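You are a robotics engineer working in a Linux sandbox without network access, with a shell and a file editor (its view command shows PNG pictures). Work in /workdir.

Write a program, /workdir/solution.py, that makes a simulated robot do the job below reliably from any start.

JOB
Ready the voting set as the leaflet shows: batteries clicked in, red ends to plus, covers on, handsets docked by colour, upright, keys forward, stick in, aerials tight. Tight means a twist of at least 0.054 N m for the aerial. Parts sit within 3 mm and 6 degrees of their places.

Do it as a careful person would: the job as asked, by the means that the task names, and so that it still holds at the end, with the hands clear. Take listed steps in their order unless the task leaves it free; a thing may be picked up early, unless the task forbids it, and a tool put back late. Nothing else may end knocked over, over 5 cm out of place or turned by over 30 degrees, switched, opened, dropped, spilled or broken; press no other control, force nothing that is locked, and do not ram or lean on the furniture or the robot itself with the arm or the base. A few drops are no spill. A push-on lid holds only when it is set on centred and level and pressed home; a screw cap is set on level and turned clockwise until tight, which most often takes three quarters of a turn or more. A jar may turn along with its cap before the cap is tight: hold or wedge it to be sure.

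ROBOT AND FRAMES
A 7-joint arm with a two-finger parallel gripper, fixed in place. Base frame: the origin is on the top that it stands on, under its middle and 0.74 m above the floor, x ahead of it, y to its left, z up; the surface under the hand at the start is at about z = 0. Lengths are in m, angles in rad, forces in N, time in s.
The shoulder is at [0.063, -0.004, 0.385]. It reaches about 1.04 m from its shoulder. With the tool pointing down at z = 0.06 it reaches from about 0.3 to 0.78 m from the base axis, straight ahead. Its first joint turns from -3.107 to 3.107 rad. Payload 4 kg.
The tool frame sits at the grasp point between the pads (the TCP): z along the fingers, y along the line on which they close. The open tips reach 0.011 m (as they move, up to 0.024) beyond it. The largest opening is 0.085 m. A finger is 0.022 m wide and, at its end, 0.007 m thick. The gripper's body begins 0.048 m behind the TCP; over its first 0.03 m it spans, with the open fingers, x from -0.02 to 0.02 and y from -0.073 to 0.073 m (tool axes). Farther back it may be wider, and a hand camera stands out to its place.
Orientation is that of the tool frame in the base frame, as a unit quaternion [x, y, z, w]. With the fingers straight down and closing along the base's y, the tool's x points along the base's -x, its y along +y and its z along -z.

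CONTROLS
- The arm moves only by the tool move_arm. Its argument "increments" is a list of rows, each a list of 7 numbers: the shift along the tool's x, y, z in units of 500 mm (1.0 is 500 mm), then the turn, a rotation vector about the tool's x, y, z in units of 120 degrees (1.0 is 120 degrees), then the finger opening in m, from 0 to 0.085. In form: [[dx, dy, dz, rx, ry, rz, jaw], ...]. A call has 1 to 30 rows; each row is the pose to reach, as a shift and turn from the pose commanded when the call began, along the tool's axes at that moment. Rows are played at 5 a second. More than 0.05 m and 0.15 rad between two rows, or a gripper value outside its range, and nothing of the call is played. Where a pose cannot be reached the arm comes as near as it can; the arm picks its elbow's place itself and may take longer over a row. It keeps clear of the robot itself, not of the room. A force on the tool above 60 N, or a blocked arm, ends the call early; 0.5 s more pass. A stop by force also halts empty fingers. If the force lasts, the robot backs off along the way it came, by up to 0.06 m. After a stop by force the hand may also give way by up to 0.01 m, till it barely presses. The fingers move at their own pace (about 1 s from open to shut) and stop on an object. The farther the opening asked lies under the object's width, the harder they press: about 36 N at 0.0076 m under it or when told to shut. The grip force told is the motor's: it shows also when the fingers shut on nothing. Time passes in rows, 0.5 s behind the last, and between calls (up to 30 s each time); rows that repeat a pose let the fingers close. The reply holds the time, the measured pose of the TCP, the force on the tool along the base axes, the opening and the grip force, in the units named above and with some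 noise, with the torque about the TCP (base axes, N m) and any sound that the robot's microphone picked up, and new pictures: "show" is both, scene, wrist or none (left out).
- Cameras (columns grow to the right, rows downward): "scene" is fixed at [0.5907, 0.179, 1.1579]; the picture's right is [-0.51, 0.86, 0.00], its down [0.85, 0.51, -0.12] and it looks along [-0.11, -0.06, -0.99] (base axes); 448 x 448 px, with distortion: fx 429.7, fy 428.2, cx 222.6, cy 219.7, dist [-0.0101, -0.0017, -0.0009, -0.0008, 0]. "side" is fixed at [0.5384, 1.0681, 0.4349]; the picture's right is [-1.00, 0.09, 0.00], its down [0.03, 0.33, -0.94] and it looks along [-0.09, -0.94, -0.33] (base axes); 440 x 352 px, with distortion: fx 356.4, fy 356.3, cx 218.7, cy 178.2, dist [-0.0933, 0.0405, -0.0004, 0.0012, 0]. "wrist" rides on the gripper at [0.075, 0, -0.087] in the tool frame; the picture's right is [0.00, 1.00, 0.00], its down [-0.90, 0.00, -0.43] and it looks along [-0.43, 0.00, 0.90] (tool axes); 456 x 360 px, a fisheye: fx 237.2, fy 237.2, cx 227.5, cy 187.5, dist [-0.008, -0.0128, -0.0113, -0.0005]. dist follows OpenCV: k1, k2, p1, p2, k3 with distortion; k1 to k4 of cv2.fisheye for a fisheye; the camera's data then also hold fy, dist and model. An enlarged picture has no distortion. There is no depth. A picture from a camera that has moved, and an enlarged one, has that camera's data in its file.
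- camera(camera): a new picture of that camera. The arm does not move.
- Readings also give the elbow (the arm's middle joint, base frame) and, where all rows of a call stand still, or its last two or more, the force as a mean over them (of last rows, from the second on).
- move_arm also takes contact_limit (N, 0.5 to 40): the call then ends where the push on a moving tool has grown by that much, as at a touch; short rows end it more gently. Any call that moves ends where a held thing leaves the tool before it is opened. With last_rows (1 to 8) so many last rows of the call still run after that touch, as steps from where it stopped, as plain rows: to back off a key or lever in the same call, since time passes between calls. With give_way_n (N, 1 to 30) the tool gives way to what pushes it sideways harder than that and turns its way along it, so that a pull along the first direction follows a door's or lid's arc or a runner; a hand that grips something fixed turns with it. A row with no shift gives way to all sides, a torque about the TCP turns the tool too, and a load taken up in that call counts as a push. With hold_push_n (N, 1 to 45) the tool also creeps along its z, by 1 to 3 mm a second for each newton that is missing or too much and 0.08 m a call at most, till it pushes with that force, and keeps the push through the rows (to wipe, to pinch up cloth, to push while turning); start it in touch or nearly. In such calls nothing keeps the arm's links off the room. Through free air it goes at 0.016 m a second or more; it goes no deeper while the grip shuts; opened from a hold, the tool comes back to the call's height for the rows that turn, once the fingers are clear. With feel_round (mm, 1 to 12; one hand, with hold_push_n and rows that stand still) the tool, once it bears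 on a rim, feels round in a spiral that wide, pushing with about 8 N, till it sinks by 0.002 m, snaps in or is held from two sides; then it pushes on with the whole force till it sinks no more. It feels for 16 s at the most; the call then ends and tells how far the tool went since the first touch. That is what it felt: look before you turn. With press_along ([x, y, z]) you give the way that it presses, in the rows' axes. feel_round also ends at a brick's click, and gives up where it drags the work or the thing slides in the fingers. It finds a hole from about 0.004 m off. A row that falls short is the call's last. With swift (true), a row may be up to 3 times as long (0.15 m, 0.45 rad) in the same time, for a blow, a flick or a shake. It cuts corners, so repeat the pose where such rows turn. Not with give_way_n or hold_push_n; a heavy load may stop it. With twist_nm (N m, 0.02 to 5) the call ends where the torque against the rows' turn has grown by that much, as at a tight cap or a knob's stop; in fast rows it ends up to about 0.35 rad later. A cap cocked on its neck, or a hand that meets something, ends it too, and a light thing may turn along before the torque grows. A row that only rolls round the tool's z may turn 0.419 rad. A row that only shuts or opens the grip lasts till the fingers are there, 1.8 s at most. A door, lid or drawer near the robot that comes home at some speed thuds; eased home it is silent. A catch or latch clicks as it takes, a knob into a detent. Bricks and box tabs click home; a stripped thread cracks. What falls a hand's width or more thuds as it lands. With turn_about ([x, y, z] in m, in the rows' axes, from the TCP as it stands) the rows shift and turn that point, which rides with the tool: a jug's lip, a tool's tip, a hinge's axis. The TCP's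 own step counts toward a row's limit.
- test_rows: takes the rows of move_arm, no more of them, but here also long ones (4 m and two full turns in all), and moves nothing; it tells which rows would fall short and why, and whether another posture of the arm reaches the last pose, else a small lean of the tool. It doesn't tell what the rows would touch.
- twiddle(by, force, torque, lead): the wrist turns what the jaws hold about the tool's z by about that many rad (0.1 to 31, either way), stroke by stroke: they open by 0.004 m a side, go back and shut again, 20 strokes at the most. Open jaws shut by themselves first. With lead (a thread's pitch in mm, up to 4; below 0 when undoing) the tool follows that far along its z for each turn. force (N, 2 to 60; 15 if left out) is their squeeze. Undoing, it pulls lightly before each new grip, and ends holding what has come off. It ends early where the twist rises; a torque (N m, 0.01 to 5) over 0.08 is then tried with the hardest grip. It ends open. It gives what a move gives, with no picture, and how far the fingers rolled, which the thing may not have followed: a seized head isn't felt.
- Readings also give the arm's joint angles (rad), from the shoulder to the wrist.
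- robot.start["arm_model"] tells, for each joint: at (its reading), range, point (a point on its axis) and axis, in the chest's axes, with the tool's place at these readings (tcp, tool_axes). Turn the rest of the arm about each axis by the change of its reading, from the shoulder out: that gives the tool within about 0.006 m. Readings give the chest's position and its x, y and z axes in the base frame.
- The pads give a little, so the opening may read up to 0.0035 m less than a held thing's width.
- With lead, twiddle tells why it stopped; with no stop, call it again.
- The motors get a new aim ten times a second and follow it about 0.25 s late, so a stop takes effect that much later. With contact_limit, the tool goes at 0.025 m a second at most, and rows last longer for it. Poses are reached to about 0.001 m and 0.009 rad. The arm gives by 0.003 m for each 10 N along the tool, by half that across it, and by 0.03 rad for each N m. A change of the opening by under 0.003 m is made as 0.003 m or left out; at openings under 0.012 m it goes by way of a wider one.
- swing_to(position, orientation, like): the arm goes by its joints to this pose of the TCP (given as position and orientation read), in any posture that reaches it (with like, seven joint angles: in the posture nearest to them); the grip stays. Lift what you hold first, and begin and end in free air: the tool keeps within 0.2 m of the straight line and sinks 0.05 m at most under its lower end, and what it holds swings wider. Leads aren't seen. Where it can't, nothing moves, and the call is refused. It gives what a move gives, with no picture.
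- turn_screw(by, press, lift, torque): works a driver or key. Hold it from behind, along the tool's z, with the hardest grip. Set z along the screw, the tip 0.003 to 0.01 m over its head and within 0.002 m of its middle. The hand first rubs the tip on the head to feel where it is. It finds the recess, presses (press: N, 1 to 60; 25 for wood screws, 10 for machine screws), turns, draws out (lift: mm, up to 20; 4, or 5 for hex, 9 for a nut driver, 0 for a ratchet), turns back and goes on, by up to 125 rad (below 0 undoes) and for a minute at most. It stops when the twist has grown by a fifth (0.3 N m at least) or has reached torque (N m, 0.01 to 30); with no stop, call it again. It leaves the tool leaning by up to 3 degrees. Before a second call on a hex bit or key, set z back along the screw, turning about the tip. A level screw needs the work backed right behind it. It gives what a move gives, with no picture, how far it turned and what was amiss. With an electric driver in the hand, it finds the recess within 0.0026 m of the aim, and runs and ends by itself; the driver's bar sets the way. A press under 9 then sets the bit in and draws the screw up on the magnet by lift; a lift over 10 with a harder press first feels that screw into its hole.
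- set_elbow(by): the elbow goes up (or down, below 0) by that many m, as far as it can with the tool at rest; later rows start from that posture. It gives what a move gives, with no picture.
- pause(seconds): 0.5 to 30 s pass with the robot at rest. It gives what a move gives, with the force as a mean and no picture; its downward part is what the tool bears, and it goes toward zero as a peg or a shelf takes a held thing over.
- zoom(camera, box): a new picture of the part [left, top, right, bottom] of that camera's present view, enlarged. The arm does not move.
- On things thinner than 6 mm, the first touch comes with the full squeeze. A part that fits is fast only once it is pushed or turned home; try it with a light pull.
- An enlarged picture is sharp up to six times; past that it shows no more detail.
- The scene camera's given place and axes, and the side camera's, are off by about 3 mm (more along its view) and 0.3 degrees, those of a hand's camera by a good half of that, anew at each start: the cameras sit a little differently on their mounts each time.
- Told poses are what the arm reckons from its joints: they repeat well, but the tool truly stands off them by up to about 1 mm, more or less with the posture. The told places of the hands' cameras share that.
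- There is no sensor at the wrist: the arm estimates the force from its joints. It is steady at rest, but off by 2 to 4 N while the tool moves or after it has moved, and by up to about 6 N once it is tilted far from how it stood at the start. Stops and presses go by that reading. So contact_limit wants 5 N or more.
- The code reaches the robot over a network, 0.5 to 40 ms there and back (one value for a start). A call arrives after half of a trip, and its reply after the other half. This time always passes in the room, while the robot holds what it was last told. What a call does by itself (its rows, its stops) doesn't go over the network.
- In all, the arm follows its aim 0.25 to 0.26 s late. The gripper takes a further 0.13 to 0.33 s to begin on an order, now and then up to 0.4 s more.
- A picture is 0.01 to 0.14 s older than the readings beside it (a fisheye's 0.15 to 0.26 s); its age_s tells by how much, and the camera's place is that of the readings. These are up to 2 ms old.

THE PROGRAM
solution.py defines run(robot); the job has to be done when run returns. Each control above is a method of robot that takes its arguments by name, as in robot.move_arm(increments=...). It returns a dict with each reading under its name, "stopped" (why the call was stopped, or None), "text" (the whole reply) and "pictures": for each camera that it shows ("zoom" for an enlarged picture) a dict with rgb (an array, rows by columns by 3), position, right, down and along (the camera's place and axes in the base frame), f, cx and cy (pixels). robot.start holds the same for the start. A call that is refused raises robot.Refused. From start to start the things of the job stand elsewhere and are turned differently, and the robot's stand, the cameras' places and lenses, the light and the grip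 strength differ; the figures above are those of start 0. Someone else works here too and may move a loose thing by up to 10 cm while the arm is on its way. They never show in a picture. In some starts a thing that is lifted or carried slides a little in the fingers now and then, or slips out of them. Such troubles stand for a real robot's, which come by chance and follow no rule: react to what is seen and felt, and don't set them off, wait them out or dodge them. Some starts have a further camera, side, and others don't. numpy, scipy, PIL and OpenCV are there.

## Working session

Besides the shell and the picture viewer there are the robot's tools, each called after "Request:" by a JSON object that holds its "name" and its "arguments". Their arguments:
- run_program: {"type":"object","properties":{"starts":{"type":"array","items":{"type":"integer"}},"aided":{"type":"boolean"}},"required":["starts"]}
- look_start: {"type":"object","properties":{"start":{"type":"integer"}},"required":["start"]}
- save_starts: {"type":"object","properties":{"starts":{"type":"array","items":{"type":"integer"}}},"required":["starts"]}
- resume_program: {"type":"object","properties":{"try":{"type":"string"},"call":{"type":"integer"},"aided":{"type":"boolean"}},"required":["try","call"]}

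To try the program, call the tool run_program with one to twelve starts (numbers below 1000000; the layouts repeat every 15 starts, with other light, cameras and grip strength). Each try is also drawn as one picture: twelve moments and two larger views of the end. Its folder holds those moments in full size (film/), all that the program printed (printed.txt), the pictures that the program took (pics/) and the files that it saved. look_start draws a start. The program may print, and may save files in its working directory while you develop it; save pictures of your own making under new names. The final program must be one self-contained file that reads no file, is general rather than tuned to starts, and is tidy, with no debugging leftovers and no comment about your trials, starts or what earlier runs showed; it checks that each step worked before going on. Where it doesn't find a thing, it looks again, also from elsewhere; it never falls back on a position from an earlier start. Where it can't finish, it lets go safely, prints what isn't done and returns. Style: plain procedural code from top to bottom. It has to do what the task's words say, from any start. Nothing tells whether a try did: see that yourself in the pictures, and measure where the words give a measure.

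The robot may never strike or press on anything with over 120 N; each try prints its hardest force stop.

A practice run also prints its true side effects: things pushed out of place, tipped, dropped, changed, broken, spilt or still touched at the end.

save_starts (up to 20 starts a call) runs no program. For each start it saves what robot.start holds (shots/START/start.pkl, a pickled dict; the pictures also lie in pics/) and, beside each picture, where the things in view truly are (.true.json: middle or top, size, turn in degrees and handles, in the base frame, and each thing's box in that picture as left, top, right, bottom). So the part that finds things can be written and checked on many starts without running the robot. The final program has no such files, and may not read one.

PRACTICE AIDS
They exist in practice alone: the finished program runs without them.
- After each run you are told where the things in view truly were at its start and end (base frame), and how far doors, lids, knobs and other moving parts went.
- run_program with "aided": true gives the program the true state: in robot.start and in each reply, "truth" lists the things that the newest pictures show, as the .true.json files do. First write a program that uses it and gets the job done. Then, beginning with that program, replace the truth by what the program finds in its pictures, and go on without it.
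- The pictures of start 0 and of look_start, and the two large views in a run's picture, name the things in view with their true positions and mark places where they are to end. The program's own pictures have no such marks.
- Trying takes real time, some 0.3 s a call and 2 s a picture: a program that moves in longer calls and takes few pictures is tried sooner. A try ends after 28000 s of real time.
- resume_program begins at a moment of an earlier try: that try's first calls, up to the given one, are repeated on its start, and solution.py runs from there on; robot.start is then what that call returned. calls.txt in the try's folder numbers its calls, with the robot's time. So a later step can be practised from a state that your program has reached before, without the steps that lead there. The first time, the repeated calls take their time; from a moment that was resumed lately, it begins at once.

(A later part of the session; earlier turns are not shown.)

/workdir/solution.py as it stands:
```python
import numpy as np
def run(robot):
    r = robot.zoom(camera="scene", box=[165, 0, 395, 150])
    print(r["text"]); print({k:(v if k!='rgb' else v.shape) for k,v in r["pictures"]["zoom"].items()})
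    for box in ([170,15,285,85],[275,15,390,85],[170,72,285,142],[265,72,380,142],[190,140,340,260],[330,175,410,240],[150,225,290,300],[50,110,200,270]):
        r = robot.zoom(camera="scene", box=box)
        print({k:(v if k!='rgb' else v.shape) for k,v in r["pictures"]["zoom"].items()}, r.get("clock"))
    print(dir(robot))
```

Request:
{"name": "run_program", "arguments": {"starts": [2], "aided": true}}

```text
start 2: the program ran to its end; ended at 0 s after 9 calls; force stops 0; side effects: none; picture: runs/002_start2/film.png
truly, at the start (base frame, m): voting dock middle [0.488, 0.038, 0.027], turned 28.0 degrees; blue voting handset middle [0.361, 0.137, 0.012], turned -139.0 degrees; green voting handset middle [0.216, 0.164, 0.012], turned -106.0 degrees; orange voting handset middle [0.472, 0.241, 0.012], turned -141.0 degrees; battery middle [0.465, 0.362, 0.007], turned -128.0 degrees; battery middle [0.874, 0.329, 0.007], turned -164.0 degrees; blue battery cover middle [0.65, 0.304, 0.006], turned 24.0 degrees; battery middle [0.601, 0.499, 0.007], turned -92.0 degrees; battery middle [0.665, 0.144, 0.007], turned -131.0 degrees; green battery cover middle [0.599, 0.212, 0.006], turned -66.0 degrees; battery middle [0.345, 0.359, 0.007], turned 101.0 degrees; battery middle [0.29, 0.256, 0.007], turned 75.0 degrees; orange battery cover middle [0.788, 0.218, 0.006], turned -139.0 degrees; aerial middle [0.4, -0.14, 0.05], turned -154.0 degrees; aerial middle [0.311, -0.184, 0.05], turned -154.0 degrees; receiver stick middle [0.356, -0.162, 0.035], turned -154.0 degrees
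truly, at the end (base frame, m): voting dock middle [0.488, 0.038, 0.027], turned 28.0 degrees; blue voting handset middle [0.361, 0.137, 0.012], turned -139.0 degrees; green voting handset middle [0.216, 0.164, 0.012], turned -106.0 degrees; orange voting handset middle [0.472, 0.241, 0.012], turned -141.0 degrees; battery middle [0.465, 0.362, 0.007], turned -128.0 degrees; battery middle [0.874, 0.329, 0.007], turned -164.0 degrees; blue battery cover middle [0.65, 0.304, 0.006], turned 24.0 degrees; battery middle [0.601, 0.499, 0.007], turned -92.0 degrees; battery middle [0.665, 0.144, 0.007], turned -131.0 degrees; green battery cover middle [0.599, 0.212, 0.006], turned -66.0 degrees; battery middle [0.345, 0.359, 0.007], turned 101.0 degrees; battery middle [0.29, 0.256, 0.007], turned 75.0 degrees; orange battery cover middle [0.788, 0.218, 0.006], turned -139.0 degrees; aerial middle [0.4, -0.14, 0.05], turned -154.0 degrees; aerial middle [0.311, -0.184, 0.05], turned -154.0 degrees; receiver stick middle [0.356, -0.162, 0.035], turned -154.0 degrees
 array([-0.4943, -0.8693,  0.    ]), 'down': array([-0.8503,  0.4835, -0.2079]), 'along': array([ 0.1808, -0.1028, -0.9781]), 'f': 1901.5, 'cx': 204.6, 'cy': 886.9, 'age_s': 0.078, 'rgb': (448, 448, 3)} None
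{'position': array([0.2857, 0.2456, 1.0901]), 'right': array([-0.4943, -0.8693,  0.    ]), 'down': array([-0.8503,  0.4835, -0.2079]), 'along': array([ 0.1808, -0.1028, -0.9781]), 'f': 1894.6, 'cx': -203.4, 'cy': 885.3, 'age_s': 0.098, 'rgb': (448, 448, 3)} None
{'position': array([0.2857, 0.2456, 1.0901]), 'right': array([-0.4943, -0.8693,  0.    ]), 'down': array([-0.8503,  0.4835, -0.2079]), 'along': array([ 0.1808, -0.1028, -0.9781]), 'f': 1902.9, 'cx': 204.8, 'cy': 664.5, 'age_s': 0.051, 'rgb': (448, 448, 3)} None
{'position': array([0.2857, 0.2456, 1.0901]), 'right': array([-0.4943, -0.8693,  0.    ]), 'down': array([-0.8503,  0.4835, -0.2079]), 'along': array([ 0.1808, -0.1028, -0.9781]), 'f': 1898.8, 'cx': -165.0, 'cy': 663.7, 'age_s': 0.081, 'rgb': (448, 448, 3)} None
{'position': array([0.2857, 0.2456, 1.0901]), 'right': array([-0.4943, -0.8693,  0.    ]), 'down': array([-0.8503,  0.4835, -0.2079]), 'along': array([ 0.1808, -0.1028, -0.9781]), 'f': 1458.1, 'cx': 97.2, 'cy': 282.9, 'age_s': 0.044, 'rgb': (448, 448, 3)} None
{'position': array([0.2857, 0.2456, 1.0901]), 'right': array([-0.4943, -0.8693,  0.    ]), 'down': array([-0.8503,  0.4835, -0.2079]), 'along': array([ 0.1808, -0.1028, -0.9781]), 'f': 2724.1, 'cx': -599.1, 'cy': 291.7, 'age_s': 0.074, 'rgb': (448, 448, 3)} None
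{'position': array([0.2857, 0.2456, 1.0901]), 'right': array([-0.4943, -0.8693,  0.    ]), 'down': array([-0.8503,  0.4835, -0.2079]), 'along': array([ 0.1808, -0.1028, -0.9781]), 'f': 1563.1, 'cx': 232.1, 'cy': 86.3, 'age_s': 0.094, 'rgb': (448, 448, 3)} None
{'position': array([0.2857, 0.2456, 1.0901]), 'right': array([-0.4943, -0.8693,  0.    ]), 'down': array([-0.8503,  0.4835, -0.2079]), 'along': array([ 0.1808, -0.1028, -0.9781]), 'f': 1362.0, 'cx': 496.0, 'cy': 306.9, 'age_s': 0.057, 'rgb': (448, 448, 3)} None
['Refused', '__class__', '__delattr__', '__dict__', '__dir__', '__doc__', '__eq__', '__firstlineno__', '__format__', '__ge__', '__getattr__', '__getattribute__', '__getstate__', '__gt__', '__hash__', '__init__', '__init_subclass__', '__le__', '__lt__', '__module__', '__ne__', '__new__', '__reduce__', '__reduce_ex__', '__repr__', '__setattr__', '__sizeof__', '__static_attributes__', '__str__', '__subclasshook__', '__weakref__', '_answer', '_n', 'start']
```

```bash
cd /workdir; ls -R runs/002_start2; cat runs/002_start2/calls.txt; python3 -c "
from PIL import Image
import glob
fs=sorted(glob.glob('runs/002_start2/pics/*zoom*.png'))
print(fs)
ims=[Image.open(f) for f in fs]
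M=Image.new('RGB',(1792,1100))
for j,im in enumerate(ims[1:5]):
    M.paste(im.resize((896,896),Image.LANCZOS).crop((0,173,896,723)),((j%2)*896,(j//2)*550))
M.save('a.png')
M=Image.new('RGB',(1344,1344))
for j,im in enumerate(ims[5:9]):
    M.paste(im.resize((672,672),Image.LANCZOS),((j%2)*672,(j//2)*672))
M.save('b.png')
"
```

```text
runs/002_start2:
calls.txt
film
film.png
pics
printed.txt
solution.py

runs/002_start2/film:
00_0s.png
01_0s.png
02_0s.png
03_0s.png
04_0s.png
05_0s.png
06_0s.png
07_0s.png
08_0s.png
09_0s.png
10_0s.png
11_0s.png

runs/002_start2/pics:
000_scene.json
000_scene.png
000_side.json
000_side.png
000_wrist.json
000_wrist.png
001_zoom.json
001_zoom.png
002_zoom.json
002_zoom.png
003_zoom.json
003_zoom.png
004_zoom.json
004_zoom.png
005_zoom.json
005_zoom.png
006_zoom.json
006_zoom.png
007_zoom.json
007_zoom.png
008_zoom.json
008_zoom.png
009_zoom.json
009_zoom.png
1 0.0 s zoom
2 0.1 s zoom
3 0.1 s zoom
4 0.1 s zoom
5 0.1 s zoom
6 0.2 s zoom
7 0.2 s zoom
8 0.2 s zoom
9 0.2 s zoom
['runs/002_start2/pics/001_zoom.png', 'runs/002_start2/pics/002_zoom.png', 'runs/002_start2/pics/003_zoom.png', 'runs/002_start2/pics/004_zoom.png', 'runs/002_start2/pics/005_zoom.png', 'runs/002_start2/pics/006_zoom.png', 'runs/002_start2/pics/007_zoom.png', 'runs/002_start2/pics/008_zoom.png', 'runs/002_start2/pics/009_zoom.png']
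```

View /workdir/a.png

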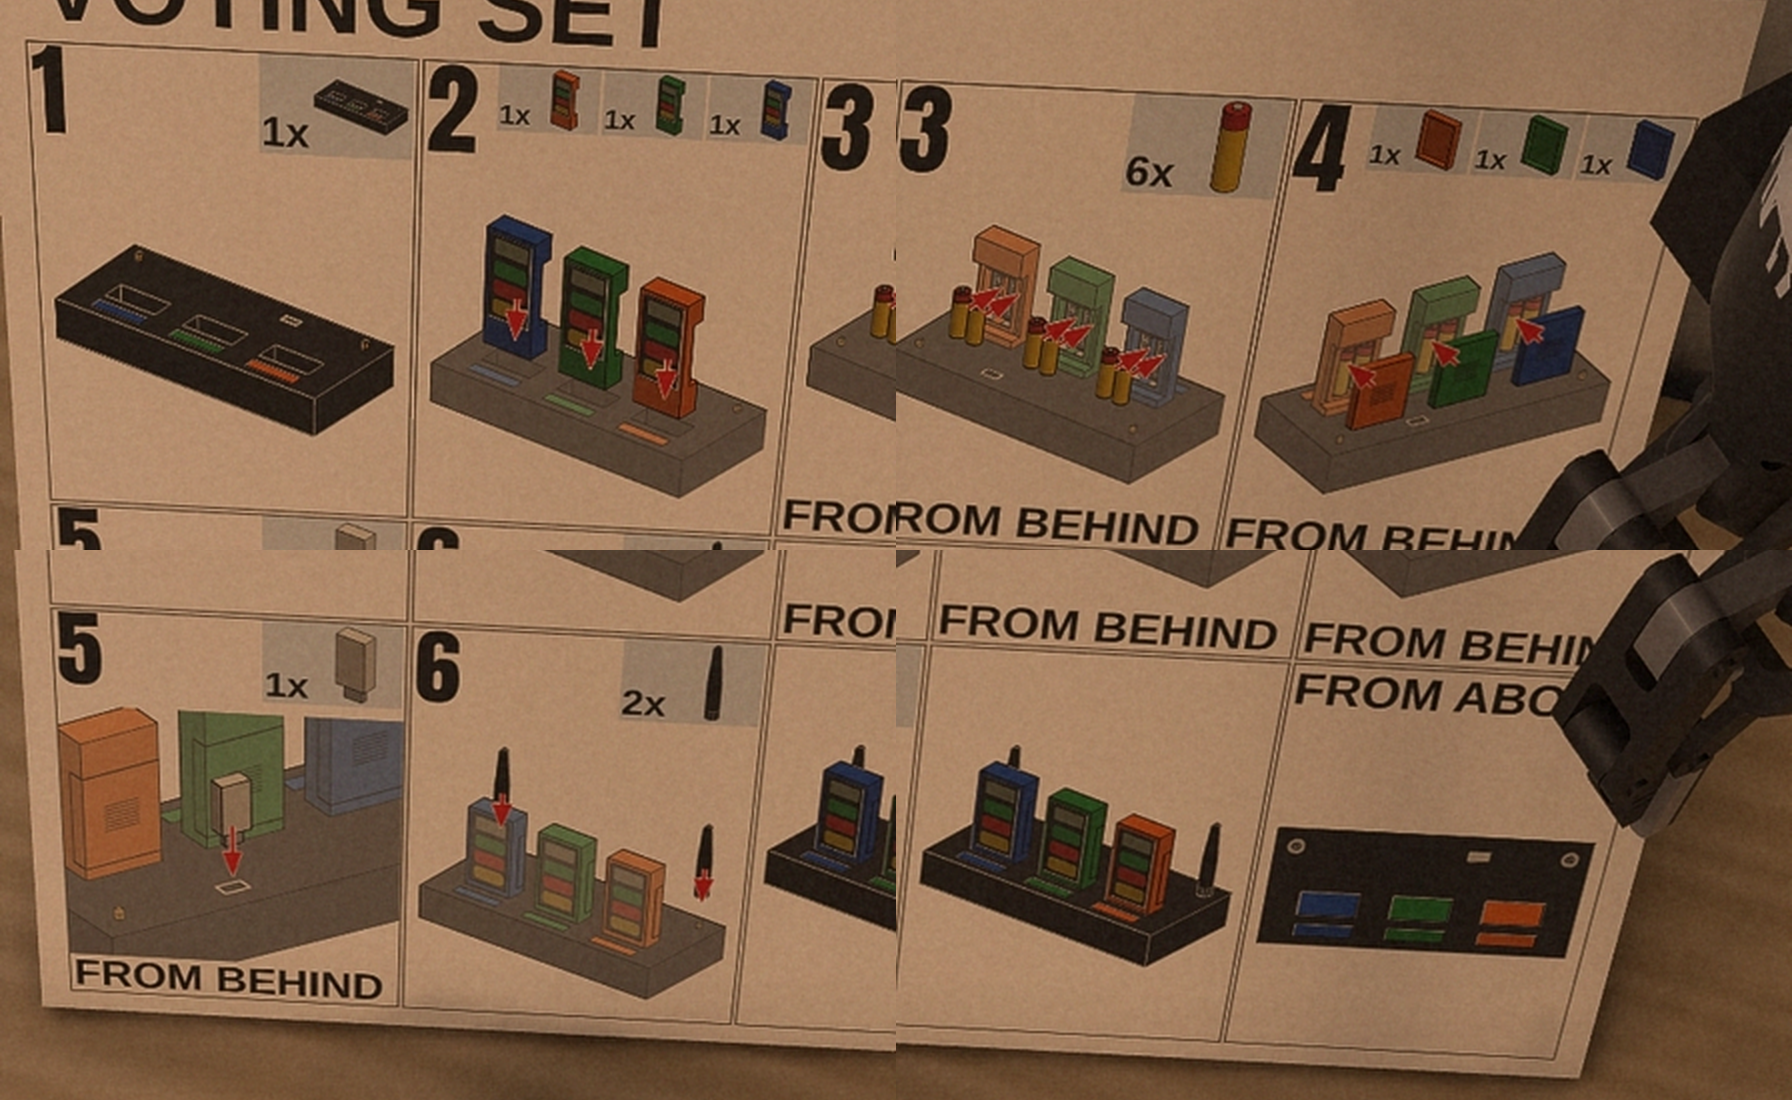

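View /workdir/b.png

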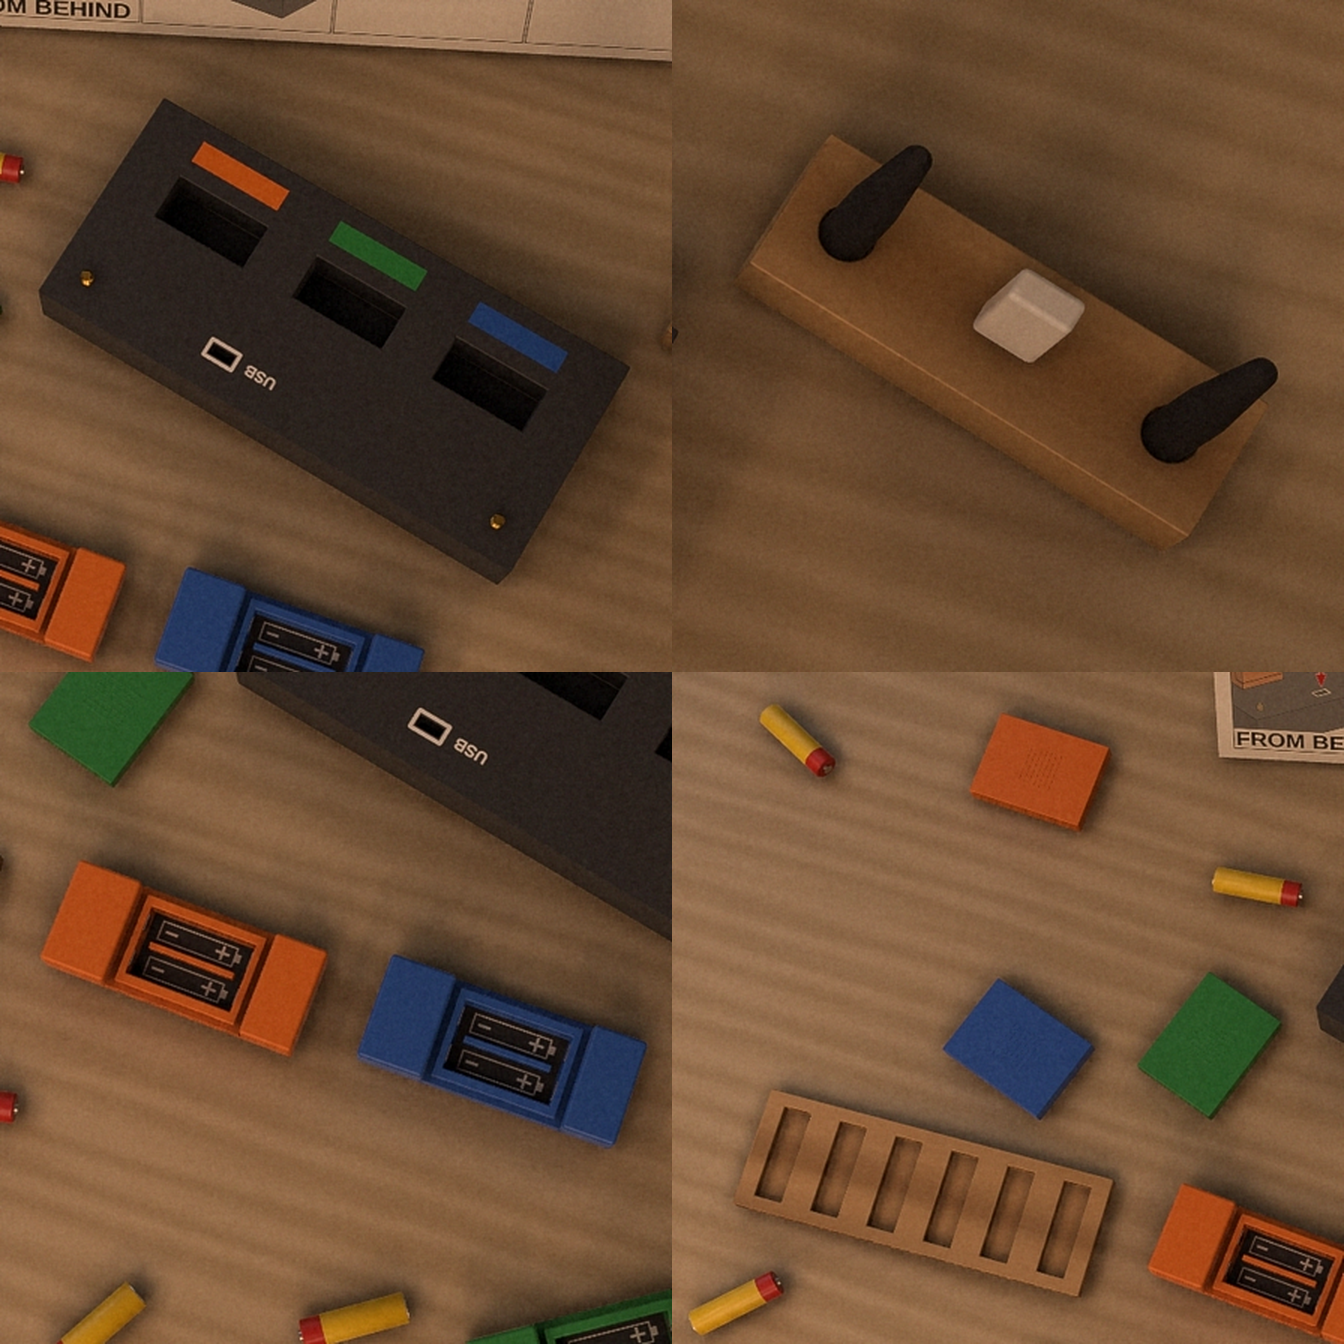

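Request:
{"name": "save_starts", "arguments": {"starts": [15,16,17,19,20,30,35,50,1004,2005]}}

```text
shots/15: start.pkl, pics/000_scene.true.json, pics/000_wrist.true.json, pics/000_side.true.json
shots/16: start.pkl, pics/000_scene.true.json, pics/000_wrist.true.json, pics/000_side.true.json
shots/17: start.pkl, pics/000_scene.true.json, pics/000_wrist.true.json, pics/000_side.true.json
shots/19: start.pkl, pics/000_scene.true.json, pics/000_wrist.true.json, pics/000_side.true.json
shots/20: start.pkl, pics/000_scene.true.json, pics/000_wrist.true.json, pics/000_side.true.json
shots/30: start.pkl, pics/000_scene.true.json, pics/000_wrist.true.json, pics/000_side.true.json
shots/35: start.pkl, pics/000_scene.true.json, pics/000_wrist.true.json, pics/000_side.true.json
shots/50: start.pkl, pics/000_scene.true.json, pics/000_wrist.true.json, pics/000_side.true.json
shots/1004: start.pkl, pics/000_scene.true.json, pics/000_wrist.true.json, pics/000_side.true.json
shots/2005: start.pkl, pics/000_scene.true.json, pics/000_wrist.true.json, pics/000_side.true.json
```

```bash
cd /workdir; python3 -c "
import pickle,json,numpy as np
for i in [0,15,30,1,16,2,17,4,19,5,20,35,50,1004,14,2005,10]:
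    s=pickle.load(open(f'shots/{i}/start.pkl','rb'))
    p=s['pictures']
    t=json.load(open(f'shots/{i}/pics/000_scene.true.json'))['things']
    print(i,s['position'],s['chest position'],np.round(s['arm_model']['point'][0],3),{k:(v['rgb'].shape[:2],np.round(v['position'],2).tolist(),round(v['f'])) for k,v in p.items() if k!='wrist'},t[0]['centre'],t[0]['yaw'],t[1]['centre'],t[4]['centre'])
"
```

```text
0 [0.3455, 0.2733, 0.2808] [0.0, 0.0, 0.3847] [ 0.06   0.    -0.128] {'scene': ((448, 448), [0.59, 0.18, 1.16], 430), 'side': ((352, 440), [0.54, 1.07, 0.43], 356)} [0.385, -0.044, 0.027] -134.0 [0.234, 0.08, 0.012] [0.668, 0.247, 0.007]
15 [0.4792, -0.1635, 0.3341] [-0.0, -0.0001, 0.3848] [ 0.06   0.    -0.128] {'scene': ((448, 448), [0.3, 0.3, 1.17], 402), 'side': ((352, 440), [0.7, 1.01, 0.48], 354)} [0.385, -0.044, 0.027] -134.0 [0.234, 0.08, 0.012] [0.668, 0.247, 0.007]
30 [0.5419, 0.043, 0.2852] [-0.0001, -0.0, 0.3847] [ 0.06   0.    -0.128] {'scene': ((448, 448), [0.3, 0.31, 1.17], 444), 'side': ((352, 440), [0.77, 0.97, 0.51], 357)} [0.385, -0.044, 0.027] -134.0 [0.234, 0.08, 0.012] [0.668, 0.247, 0.007]
1 [0.4333, 0.3281, 0.3477] [-0.0001, 0.0, 0.3851] [ 0.06   0.    -0.128] {'scene': ((448, 448), [0.55, -0.05, 1.11], 420), 'side': ((352, 440), [0.43, 1.27, 0.62], 426)} [0.399, -0.06, 0.027] -134.0 [0.269, -0.001, 0.012] [0.555, 0.467, 0.007]
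16 [0.5462, 0.1859, 0.2837] [-0.0, -0.0, 0.3848] [ 0.06   0.    -0.128] {'scene': ((448, 448), [0.52, 0.0, 1.12], 364), 'side': ((352, 440), [0.46, 0.96, 0.43], 363)} [0.399, -0.06, 0.027] -134.0 [0.269, -0.001, 0.012] [0.555, 0.467, 0.007]
2 [0.5073, -0.1957, 0.2965] [0.0001, -0.0001, 0.3847] [ 0.06   0.    -0.128] {'scene': ((448, 448), [0.29, 0.25, 1.09], 489), 'side': ((352, 440), [0.78, 1.37, 0.56], 426)} [0.488, 0.038, 0.027] 28.0 [0.361, 0.137, 0.012] [0.465, 0.362, 0.007]
17 [0.5431, -0.0118, 0.3174] [-0.0001, 0.0, 0.3847] [ 0.06   0.    -0.128] {'scene': ((448, 448), [0.16, 0.32, 1.41], 599), 'side': ((352, 440), [0.28, 1.05, 0.44], 372)} [0.488, 0.038, 0.027] 28.0 [0.361, 0.137, 0.012] [0.465, 0.362, 0.007]
4 [0.4084, 0.1246, 0.2915] [-0.0, -0.0, 0.3848] [ 0.06   0.    -0.128] {'scene': ((448, 448), [0.48, -0.49, 1.04], 463), 'side': ((352, 440), [0.54, -1.31, 0.69], 426)} [0.67, -0.14, 0.027] 134.0 [0.638, -0.263, 0.012] [0.289, -0.13, 0.007]
19 [0.396, 0.327, 0.2774] [-0.0002, -0.0, 0.3847] [ 0.06   0.    -0.128] {'scene': ((448, 448), [0.53, -0.27, 1.13], 477), 'side': ((352, 440), [0.72, -1.02, 0.48], 425)} [0.67, -0.14, 0.027] 134.0 [0.638, -0.263, 0.012] [0.289, -0.13, 0.007]
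5 [0.4833, -0.0103, 0.3405] [-0.0, -0.0, 0.3848] [ 0.06   0.    -0.128] {'scene': ((448, 448), [0.36, -0.4, 1.07], 440), 'side': ((352, 440), [0.69, -1.04, 0.34], 421)} [0.66, -0.171, 0.027] -52.0 [0.559, -0.303, 0.012] [0.29, 0.225, 0.007]
20 [0.4993, -0.2131, 0.3562] [0.0, -0.0, 0.3849] [ 0.06   0.    -0.128] {'scene': ((448, 448), [0.26, -0.52, 1.38], 599), 'side': ((352, 440), [0.29, -1.01, 0.45], 380)} [0.66, -0.171, 0.027] -52.0 [0.559, -0.303, 0.012] [0.29, 0.225, 0.007]
35 [0.4053, -0.3615, 0.2843] [0.0, -0.0001, 0.3847] [ 0.06   0.    -0.128] {'scene': ((448, 448), [0.24, -0.05, 1.07], 496), 'side': ((352, 440), [0.56, -0.99, 0.56], 414)} [0.66, -0.171, 0.027] -52.0 [0.559, -0.303, 0.012] [0.29, 0.225, 0.007]
50 [0.4098, -0.3564, 0.3514] [-0.0, -0.0, 0.3847] [ 0.06   0.    -0.128] {'scene': ((448, 448), [0.2, 0.03, 1.05], 490), 'side': ((352, 440), [0.44, -1.34, 0.63], 426)} [0.66, -0.171, 0.027] -52.0 [0.559, -0.303, 0.012] [0.29, 0.225, 0.007]
1004 [0.38, 0.3883, 0.2786] [0.0, 0.0001, 0.3848] [ 0.06   0.    -0.128] {'scene': ((448, 448), [0.44, 0.18, 1.19], 461), 'side': ((352, 440), [0.44, 1.09, 0.45], 359)} [0.384, -0.075, 0.027] -134.0 [0.21, 0.012, 0.012] [0.656, 0.323, 0.007]
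14 [0.5152, 0.0969, 0.3607] [-0.0, 0.0, 0.3849] [ 0.06   0.    -0.128] {'scene': ((448, 448), [0.2, 0.32, 1.16], 497), 'side': ((352, 440), [0.39, 1.05, 0.59], 371)} [0.384, -0.076, 0.027] -134.0 [0.21, 0.012, 0.012] [0.656, 0.323, 0.007]
2005 [0.5348, 0.0941, 0.3626] [-0.0001, -0.0, 0.3848] [ 0.06   0.    -0.128] {'scene': ((448, 448), [0.32, 0.26, 1.1], 428), 'side': ((352, 440), [0.3, 0.98, 0.33], 386)} [0.38, -0.117, 0.027] -116.0 [0.229, 0.023, 0.012] [0.422, 0.089, 0.007]
10 [0.5027, -0.0296, 0.2939] [-0.0001, -0.0002, 0.3848] [ 0.06   0.    -0.128] {'scene': ((448, 448), [0.75, 0.04, 1.4], 599), 'side': ((352, 440), [0.5, 0.95, 0.41], 372)} [0.38, -0.117, 0.027] -116.0 [0.229, 0.023, 0.012] [0.422, 0.089, 0.007]
```

```bash
mkdir -p /workdir/dev; cd /workdir/dev; cat > ex_base.py <<'EOF'
import numpy as np, cv2, pickle, time
from scipy.spatial.transform import Rotation as Rot
S = {}
def unit(v):
    v = np.asarray(v, float); return v / np.linalg.norm(v)
def keep(r):
    if r.get("position") is not None:
        S["p"] = np.array(r["position"], float); S["R"] = Rot.from_quat(r["orientation"]).as_matrix()
        S["q"] = np.array(r["joint angles"]); S["F"] = np.array(r["force"]); S["w"] = r["width"]; S["last"] = r
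    return r
def tool(yaw, tilt=0.0, roll=0.0):
    """tool x (camera side) along yaw; tilt>0 swings the fingers toward the camera side"""
    c, s = np.cos(yaw), np.sin(yaw)
    R = np.array([[c, s, 0], [s, -c, 0], [0, 0, -1.0]])
    return R @ Rot.from_euler("YX", [tilt, roll]).as_matrix()
def rows_to(p, R, jaw, step=0.04, turn=0.12):
    d = S["R"].T @ (np.asarray(p) - S["p"]); w = Rot.from_matrix(S["R"].T @ R).as_rotvec()
    n = int(max(1, np.ceil(np.linalg.norm(d) / step), np.ceil(np.linalg.norm(w) / turn)))
    return [list(d * k / n / 0.5) + list(w * k / n / np.radians(120)) + [jaw] for k in range(1, n + 1)]
def go(p, R=None, jaw=None, step=0.04, turn=0.12, hold=0, **kw):
    R = S["R"] if R is None else R
    S["jaw"] = S["jaw"] if jaw is None else jaw
    while True:
        rows = rows_to(p, R, S["jaw"], step, turn)
        if len(rows) + hold <= 30: break
        r = keep(S["robot"].move_arm(increments=[[float(x) for x in w] for w in rows[:25]], **kw))
        if r["stopped"]: return r
    return keep(S["robot"].move_arm(increments=[[float(x) for x in w] for w in rows + rows[-1:] * hold], **kw))
def grip(jaw, n=1, **kw):
    S["jaw"] = jaw
    return keep(S["robot"].move_arm(increments=[[0, 0, 0, 0, 0, 0, jaw]] * n, **kw))
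def swing(p, R, like=None):
    if like is None:
        a = np.arctan2(p[1], p[0] - 0.06); y = np.arctan2(R[1, 0], R[0, 0])
        like = [a, 0.5, 0, 1.6, 0, 1.0, float(((y - a) * -1 + np.pi) % (2 * np.pi) - np.pi) * -1]
    return keep(S["robot"].swing_to(position=[float(x) for x in p], orientation=[float(x) for x in Rot.from_matrix(R).as_quat()], like=[float(x) for x in like]))
def project(pic, P):
    P = np.atleast_2d(P) - pic["position"]
    x, y, z = P @ pic["right"], P @ pic["down"], P @ pic["along"]
    d = pic.get("dist")
    if d is not None and pic["model"] == "fisheye":
        r = np.hypot(x, y) + 1e-12; t = np.arctan2(r, z)
        k = t * (1 + d[0] * t**2 + d[1] * t**4 + d[2] * t**6 + d[3] * t**8) / r
        u, v = x * k, y * k
    else:
        u, v = x / z, y / z
        if d is not None:
            r2 = u * u + v * v; k = 1 + d[0] * r2 + d[1] * r2**2 + d[4] * r2**3
            u, v = u * k + 2 * d[2] * u * v + d[3] * (r2 + 2 * u * u), v * k + d[2] * (r2 + 2 * v * v) + 2 * d[3] * u * v
    return np.stack([pic["cx"] + pic["f"] * u, pic["cy"] + pic.get("fy", pic["f"]) * v], -1)
def cam_now(name):
    pic = dict(S["robot"].start["pictures"][name])
    if name == "wrist":
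        pic["position"] = S["p"] + S["R"] @ S["cam_p"]
        for k, v in zip(("right", "down", "along"), (S["R"] @ S["cam_R"]).T): pic[k] = v
    return pic
def zoom_at(name, P, half, tag=None):
    pic = cam_now(name); u = project(pic, P)[0]
    h = half * pic["f"] / np.linalg.norm(np.asarray(P) - pic["position"])
    H, W = pic["rgb"].shape[:2]
    box = [int(max(0, u[0] - h)), int(max(0, u[1] - h)), int(min(W, u[0] + h)), int(min(H, u[1] + h))]
    r = S["robot"].zoom(camera=name, box=box); z = r["pictures"]["zoom"]
    z["tool"] = (S["p"].copy(), S["R"].copy()); z["box"] = box; z["w"] = S["w"]
    S["pics"][tag or str(len(S["pics"]))] = z
    return z
def shot(name, tag):
    z = S["robot"].camera(camera=name)["pictures"][name]; z["tool"] = (S["p"].copy(), S["R"].copy()); z["w"] = S["w"]
    S["pics"][tag] = z
    return z
def begin(robot):
    S["robot"] = robot; keep(robot.start); S["jaw"] = 0.085; S["pics"] = {}
    w = robot.start["pictures"]["wrist"]
    S["cam_p"] = S["R"].T @ (w["position"] - S["p"]); S["cam_R"] = S["R"].T @ np.stack([w["right"], w["down"], w["along"]], 1)
def dump():
    pickle.dump(S["pics"], open("pics.pkl", "wb"))
def say(tag, r=None):
    r = r or S["last"]
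    print(tag, "t", r["clock"], "p", r["position"], "F", r["force"], "w", r["width"], r["grip_force"], "q", np.round(r["joint angles"], 2).tolist(), r["stopped"] or "", [l for l in r["text"].split("\n") if l.split(":")[0] not in ("clock","position","orientation","force","torque","width","grip_force","joint angles","elbow","chest position","chest axes")])
def truth(name):
    t = S["robot"].start["truth"]
    t = t["things"] if isinstance(t, dict) else t
    return [x for x in t if x["name"] == name]
EOF
cat > ex1.py <<'EOF'
def run(robot):
    begin(robot)
    print(type(robot.start["truth"]), str(robot.start["truth"])[:400])
    print(S["cam_p"], S["cam_R"])
    def look(P, yaw, dist, half, tag, tilt=0.4448):
        R = tool(yaw, tilt)
        p = np.array(P) - R @ S["cam_R"][:, 2] * dist - R @ S["cam_p"]
        go(S["p"] * [1, 1, 0] + [0, 0, 0.22]); go([p[0], p[1], 0.22], R); r = go(p, R, hold=2); say(tag)
        shot("wrist", tag + "_full"); zoom_at("wrist", P, half, tag)
    r = swing([0.45, 0.2, 0.25], tool(0.0)); say("swing")
    h = truth("orange voting handset")[0]; c = np.array(h["centre"]); y = np.radians(h["yaw"])
    look(c, y, 0.16, 0.07, "hs_a")
    look(c, y + np.pi / 2, 0.16, 0.07, "hs_b", tilt=-0.2)
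    zoom_at("side", S["p"] + [0, 0, 0.08], 0.15, "grip_side")
    look(c, y, 0.16, 0.07, "hs_c", tilt=-0.2)
    zoom_at("side", S["p"] + [0, 0, 0.08], 0.15, "grip_side2")
    h = truth("green battery cover")[0]; c = np.array(h["centre"]); y = np.radians(h["yaw"])
    look(c, y + np.pi, 0.15, 0.045, "cv_a", tilt=-0.2)
    h = truth("voting dock")[0]; c = np.array(h["centre"]); y = np.radians(h["yaw"])
    look(c, y + np.pi, 0.3, 0.15, "dock_a")
    look(c, y + np.pi / 2, 0.2, 0.07, "dock_b", tilt=0.0)
    h = truth("receiver stick")[0]; c = np.array(h["centre"]); y = np.radians(h["yaw"])
    look(c, y + np.pi / 2, 0.2, 0.08, "stick_a", tilt=-0.2)
    dump()
EOF
cat ex_base.py ex1.py > ../solution.py
```

```text
(no output)
```

Request:
{"name": "run_program", "arguments": {"starts": [8], "aided": true}}

```text
start 8: the program ran to its end; ended at 45 s after 38 calls; force stops 0; side effects: none; picture: runs/004_start8/film.png
truly, at the start (base frame, m): voting dock middle [0.532, -0.01, 0.027], turned -136.0 degrees; blue voting handset middle [0.324, 0.155, 0.012], turned -116.0 degrees; green voting handset middle [0.2, 0.052, 0.012], turned -125.0 degrees; orange voting handset middle [0.452, 0.229, 0.012], turned -25.0 degrees; battery middle [0.586, 0.42, 0.007], turned 54.0 degrees; battery middle [0.644, 0.258, 0.007], turned 21.0 degrees; blue battery cover middle [0.826, 0.295, 0.006], turned 168.0 degrees; battery middle [0.492, 0.409, 0.007], turned 36.0 degrees; battery middle [0.54, 0.369, 0.007], turned 82.0 degrees; green battery cover middle [0.599, 0.189, 0.006], turned -137.0 degrees; battery middle [0.481, 0.32, 0.007], turned -30.0 degrees; battery middle [0.717, 0.296, 0.007], turned 56.0 degrees; orange battery cover middle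 [0.711, 0.134, 0.006], turned -86.0 degrees; aerial middle [0.343, -0.21, 0.05], turned -155.0 degrees; aerial middle [0.253, -0.253, 0.05], turned -155.0 degrees; receiver stick middle [0.298, -0.232, 0.035], turned -155.0 degrees
truly, at the end (base frame, m): voting dock middle [0.532, -0.01, 0.027], turned -136.0 degrees; blue voting handset middle [0.324, 0.155, 0.012], turned -116.0 degrees; green voting handset middle [0.2, 0.052, 0.012], turned -125.0 degrees; orange voting handset middle [0.452, 0.229, 0.012], turned -25.0 degrees; battery middle [0.586, 0.42, 0.007], turned 54.0 degrees; battery middle [0.644, 0.258, 0.007], turned 21.0 degrees; blue battery cover middle [0.826, 0.295, 0.006], turned 168.0 degrees; battery middle [0.492, 0.409, 0.007], turned 36.0 degrees; battery middle [0.54, 0.369, 0.007], turned 82.0 degrees; green battery cover middle [0.599, 0.189, 0.006], turned -137.0 degrees; battery middle [0.481, 0.32, 0.007], turned -30.0 degrees; battery middle [0.717, 0.296, 0.007], turned 56.0 degrees; orange battery cover middle [0.711, 0.134, 0.006], turned -86.0 degrees; aerial middle [0.343, -0.21, 0.05], turned -155.0 degrees; aerial middle [0.253, -0.253, 0.05], turned -155.0 degrees; receiver stick middle [0.298, -0.232, 0.035], turned -155.0 degrees
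<class 'list'> [{'name': 'voting dock', 'centre': [0.532, -0.01, 0.027], 'size': [0.27, 0.12, 0.053], 'yaw': -136.0, 'tilt': 0, 'foot_top_z': [0.0, 0.053]}, {'name': 'blue voting handset', 'centre': [0.324, 0.155, 0.012], 'size': [0.124, 0.05, 0.023], 'yaw': -116.0, 'tilt': 0, 'foot_top_z': [0.0, 0.023]}, {'name': 'green voting handset', 'centre': [0.2, 0.052, 0.012], 'size': [0.124, 0.05, 0.023], 'yaw': -125.0,
[ 0.07557325  0.         -0.08654903] [[-2.79819440e-03 -9.02038395e-01 -4.31704938e-01]
 [ 1.00000000e+00 -2.80000000e-03 -3.00000000e-04]
 [-9.05598194e-04 -4.31704938e-01  9.02038395e-01]]
swing t 6.2 p [0.4496, 0.2005, 0.2498] F [-0.2, -2.1, -1.1] w 0.0851 0.0 q [0.41, 0.48, -0.09, 1.77, 0.05, 0.89, -0.52]  []
hs_a t 10.3 p [0.4244, 0.2413, 0.0614] F [0.2, -1.5, -1.1] w 0.0851 0.1 q [1.25, 0.95, 0.51, 2.08, 0.37, 0.09, -1.75]  ['mean force: [0.32, -1.53, -1.74]', "joints allow a turn about the tool's z of: [2.967, -5.76]"]
hs_b t 16.9 p [0.4544, 0.2334, 0.0699] F [-0.9, -1.8, -1.2] w 0.0851 0.0 q [0.48, 0.95, -0.2, 1.62, 0.38, 0.8, 0.22]  ['mean force: [-0.81, -1.52, -1.45]', "joints allow a turn about the tool's z of: [4.363, -3.316]"]
hs_c t 23.6 p [0.4555, 0.2276, 0.0697] F [0.2, -1.0, -0.7] w 0.0851 0.0 q [0.4, 0.91, -0.03, 1.69, -0.21, 0.68, -0.68]  ['mean force: [0.06, -0.74, -1.1]', "joints allow a turn about the tool's z of: [2.967, -4.887]"]
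cv_a t 29.6 p [0.5985, 0.1881, 0.0562] F [-1.1, -0.9, -2.0] w 0.0851 0.0 q [0.31, 1.15, -0.14, 1.11, 0.23, 1.08, 0.24]  ['mean force: [-1.11, -1.23, -1.93]', "joints allow a turn about the tool's z of: [3.84, -3.142]"]
dock_a t 34.3 p [0.5102, -0.0321, 0.2154] F [-0.3, 0.9, -1.2] w 0.0851 0.0 q [-0.88, 0.64, -0.76, 2.03, 0.12, 0.38, 0.93]  ['mean force: [-0.27, 0.87, -1.28]', "joints allow a turn about the tool's z of: [5.061, -3.142]"]
dock_b t 40.0 p [0.5392, -0.0185, 0.121] F [-1.0, -0.7, 0.3] w 0.0851 0.0 q [0.02, 0.78, 0.1, 1.74, -0.11, 0.64, -0.67]  ['mean force: [-0.73, -0.49, -0.08]', "joints allow a turn about the tool's z of: [3.142, -4.712]"]
stick_a t 45.1 p [0.3103, -0.2582, 0.1245] F [-1.4, 0.1, 0.5] w 0.0851 0.0 q [-0.74, 0.7, 0.17, 1.96, -0.24, 0.7, -0.06]  ['mean force: [-1.3, 0.06, -0.04]', "joints allow a turn about the tool's z of: [3.84, -4.538]"]
```

```bash
ls /workdir/runs/*
```

```text
/workdir/runs/002_start2:
calls.txt
film
film.png
pics
printed.txt
solution.py

/workdir/runs/004_start8:
calls.txt
film
film.png
pics
pics.pkl
printed.txt
solution.py
```

```bash
cd /workdir/dev; cat > mont.py <<'EOF'
import sys,pickle,numpy as np,cv2
def mont(ims,out,cols=3,size=560,labels=None):
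    rows=(len(ims)+cols-1)//cols
    hs=[int(size*im.shape[0]/max(im.shape[:2])) for im in ims]; H=max(hs)
    M=np.zeros((rows*H,cols*size,3),np.uint8)
    for j,im in enumerate(ims):
        k=size/max(im.shape[:2]); im=cv2.resize(np.ascontiguousarray(im),(int(im.shape[1]*k),int(im.shape[0]*k)),interpolation=cv2.INTER_CUBIC)
        if labels: cv2.putText(im,str(labels[j]),(3,14),0,0.5,(255,255,0),1)
        M[(j//cols)*H:(j//cols)*H+im.shape[0],(j%cols)*size:(j%cols)*size+im.shape[1]]=im[:H]
    cv2.imwrite(out,M[...,::-1])
if __name__=="__main__":
    import glob
    d=glob.glob(f'/workdir/runs/{sys.argv[1]}*')[0]
    P=pickle.load(open(d+'/pics.pkl','rb'))
    cols=int(sys.argv[2]); size=int(sys.argv[3]); keys=sys.argv[4:] or list(P)
    print(keys)
    mont([P[k]['rgb'] for k in keys],'/workdir/a.png',cols,size,keys)
EOF
python3 mont.py 004 3 560 hs_a hs_b hs_c cv_a dock_a dock_b stick_a grip_side hs_b_full; python3 -c "
import pickle
P=pickle.load(open('/workdir/runs/004_start8/pics.pkl','rb'))
for k in ['hs_a','hs_a_full','hs_b']: print({a:(b if a!='rgb' else b.shape) for a,b in P[k].items()})"
```

```text
['hs_a', 'hs_b', 'hs_c', 'cv_a', 'dock_a', 'dock_b', 'stick_a', 'grip_side', 'hs_b_full']
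{'position': array([0.4507, 0.229 , 0.1721]), 'right': array([-4.227e-01, -9.063e-01, -6.000e-04]), 'down': array([-0.9062,  0.4227, -0.006 ]), 'along': array([ 0.0056, -0.0019, -1.    ]), 'f': 450.4, 'cx': 230.3, 'cy': 225.3, 'age_s': 0.248, 'rgb': (456, 456, 3), 'tool': (array([0.4244, 0.2413, 0.0614]), array([[ 0.81681227, -0.42106547,  0.39436225],
       [-0.37835152, -0.90702859, -0.1847952 ],
       [ 0.43550872,  0.00173543, -0.90018284]])), 'box': [123, 85, 330, 292], 'w': 0.0851}
{'position': array([0.4507, 0.229 , 0.1722]), 'right': array([-4.227e-01, -9.063e-01, -6.000e-04]), 'down': array([-0.9063,  0.4227, -0.006 ]), 'along': array([ 0.0057, -0.002 , -1.    ]), 'f': 237.2, 'cx': 227.5, 'cy': 187.5, 'fy': 237.2, 'dist': array([-0.008 , -0.0128, -0.0113, -0.0005]), 'model': 'fisheye', 'age_s': 0.218, 'rgb': (360, 456, 3), 'tool': (array([0.4244, 0.2413, 0.0614]), array([[ 0.81681227, -0.42106547,  0.39436225],
       [-0.37835152, -0.90702859, -0.1847952 ],
       [ 0.43550872,  0.00173543, -0.90018284]])), 'w': 0.0851}
{'position': array([0.4923, 0.3158, 0.1397]), 'right': array([ 0.9054, -0.4246,  0.0043]), 'down': array([-0.3416, -0.7223,  0.6013]), 'along': array([-0.2522, -0.5459, -0.799 ]), 'f': 446.9, 'cx': 231.6, 'cy': 229.1, 'age_s': 0.226, 'rgb': (456, 456, 3), 'tool': (array([0.4544, 0.2334, 0.0699]), array([[ 0.41514847,  0.90612238, -0.08120336],
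       [ 0.88729261, -0.42299421, -0.18381437],
       [-0.20090686,  0.00425911, -0.97960109]])), 'box': [122, 83, 330, 291], 'w': 0.0851}
```

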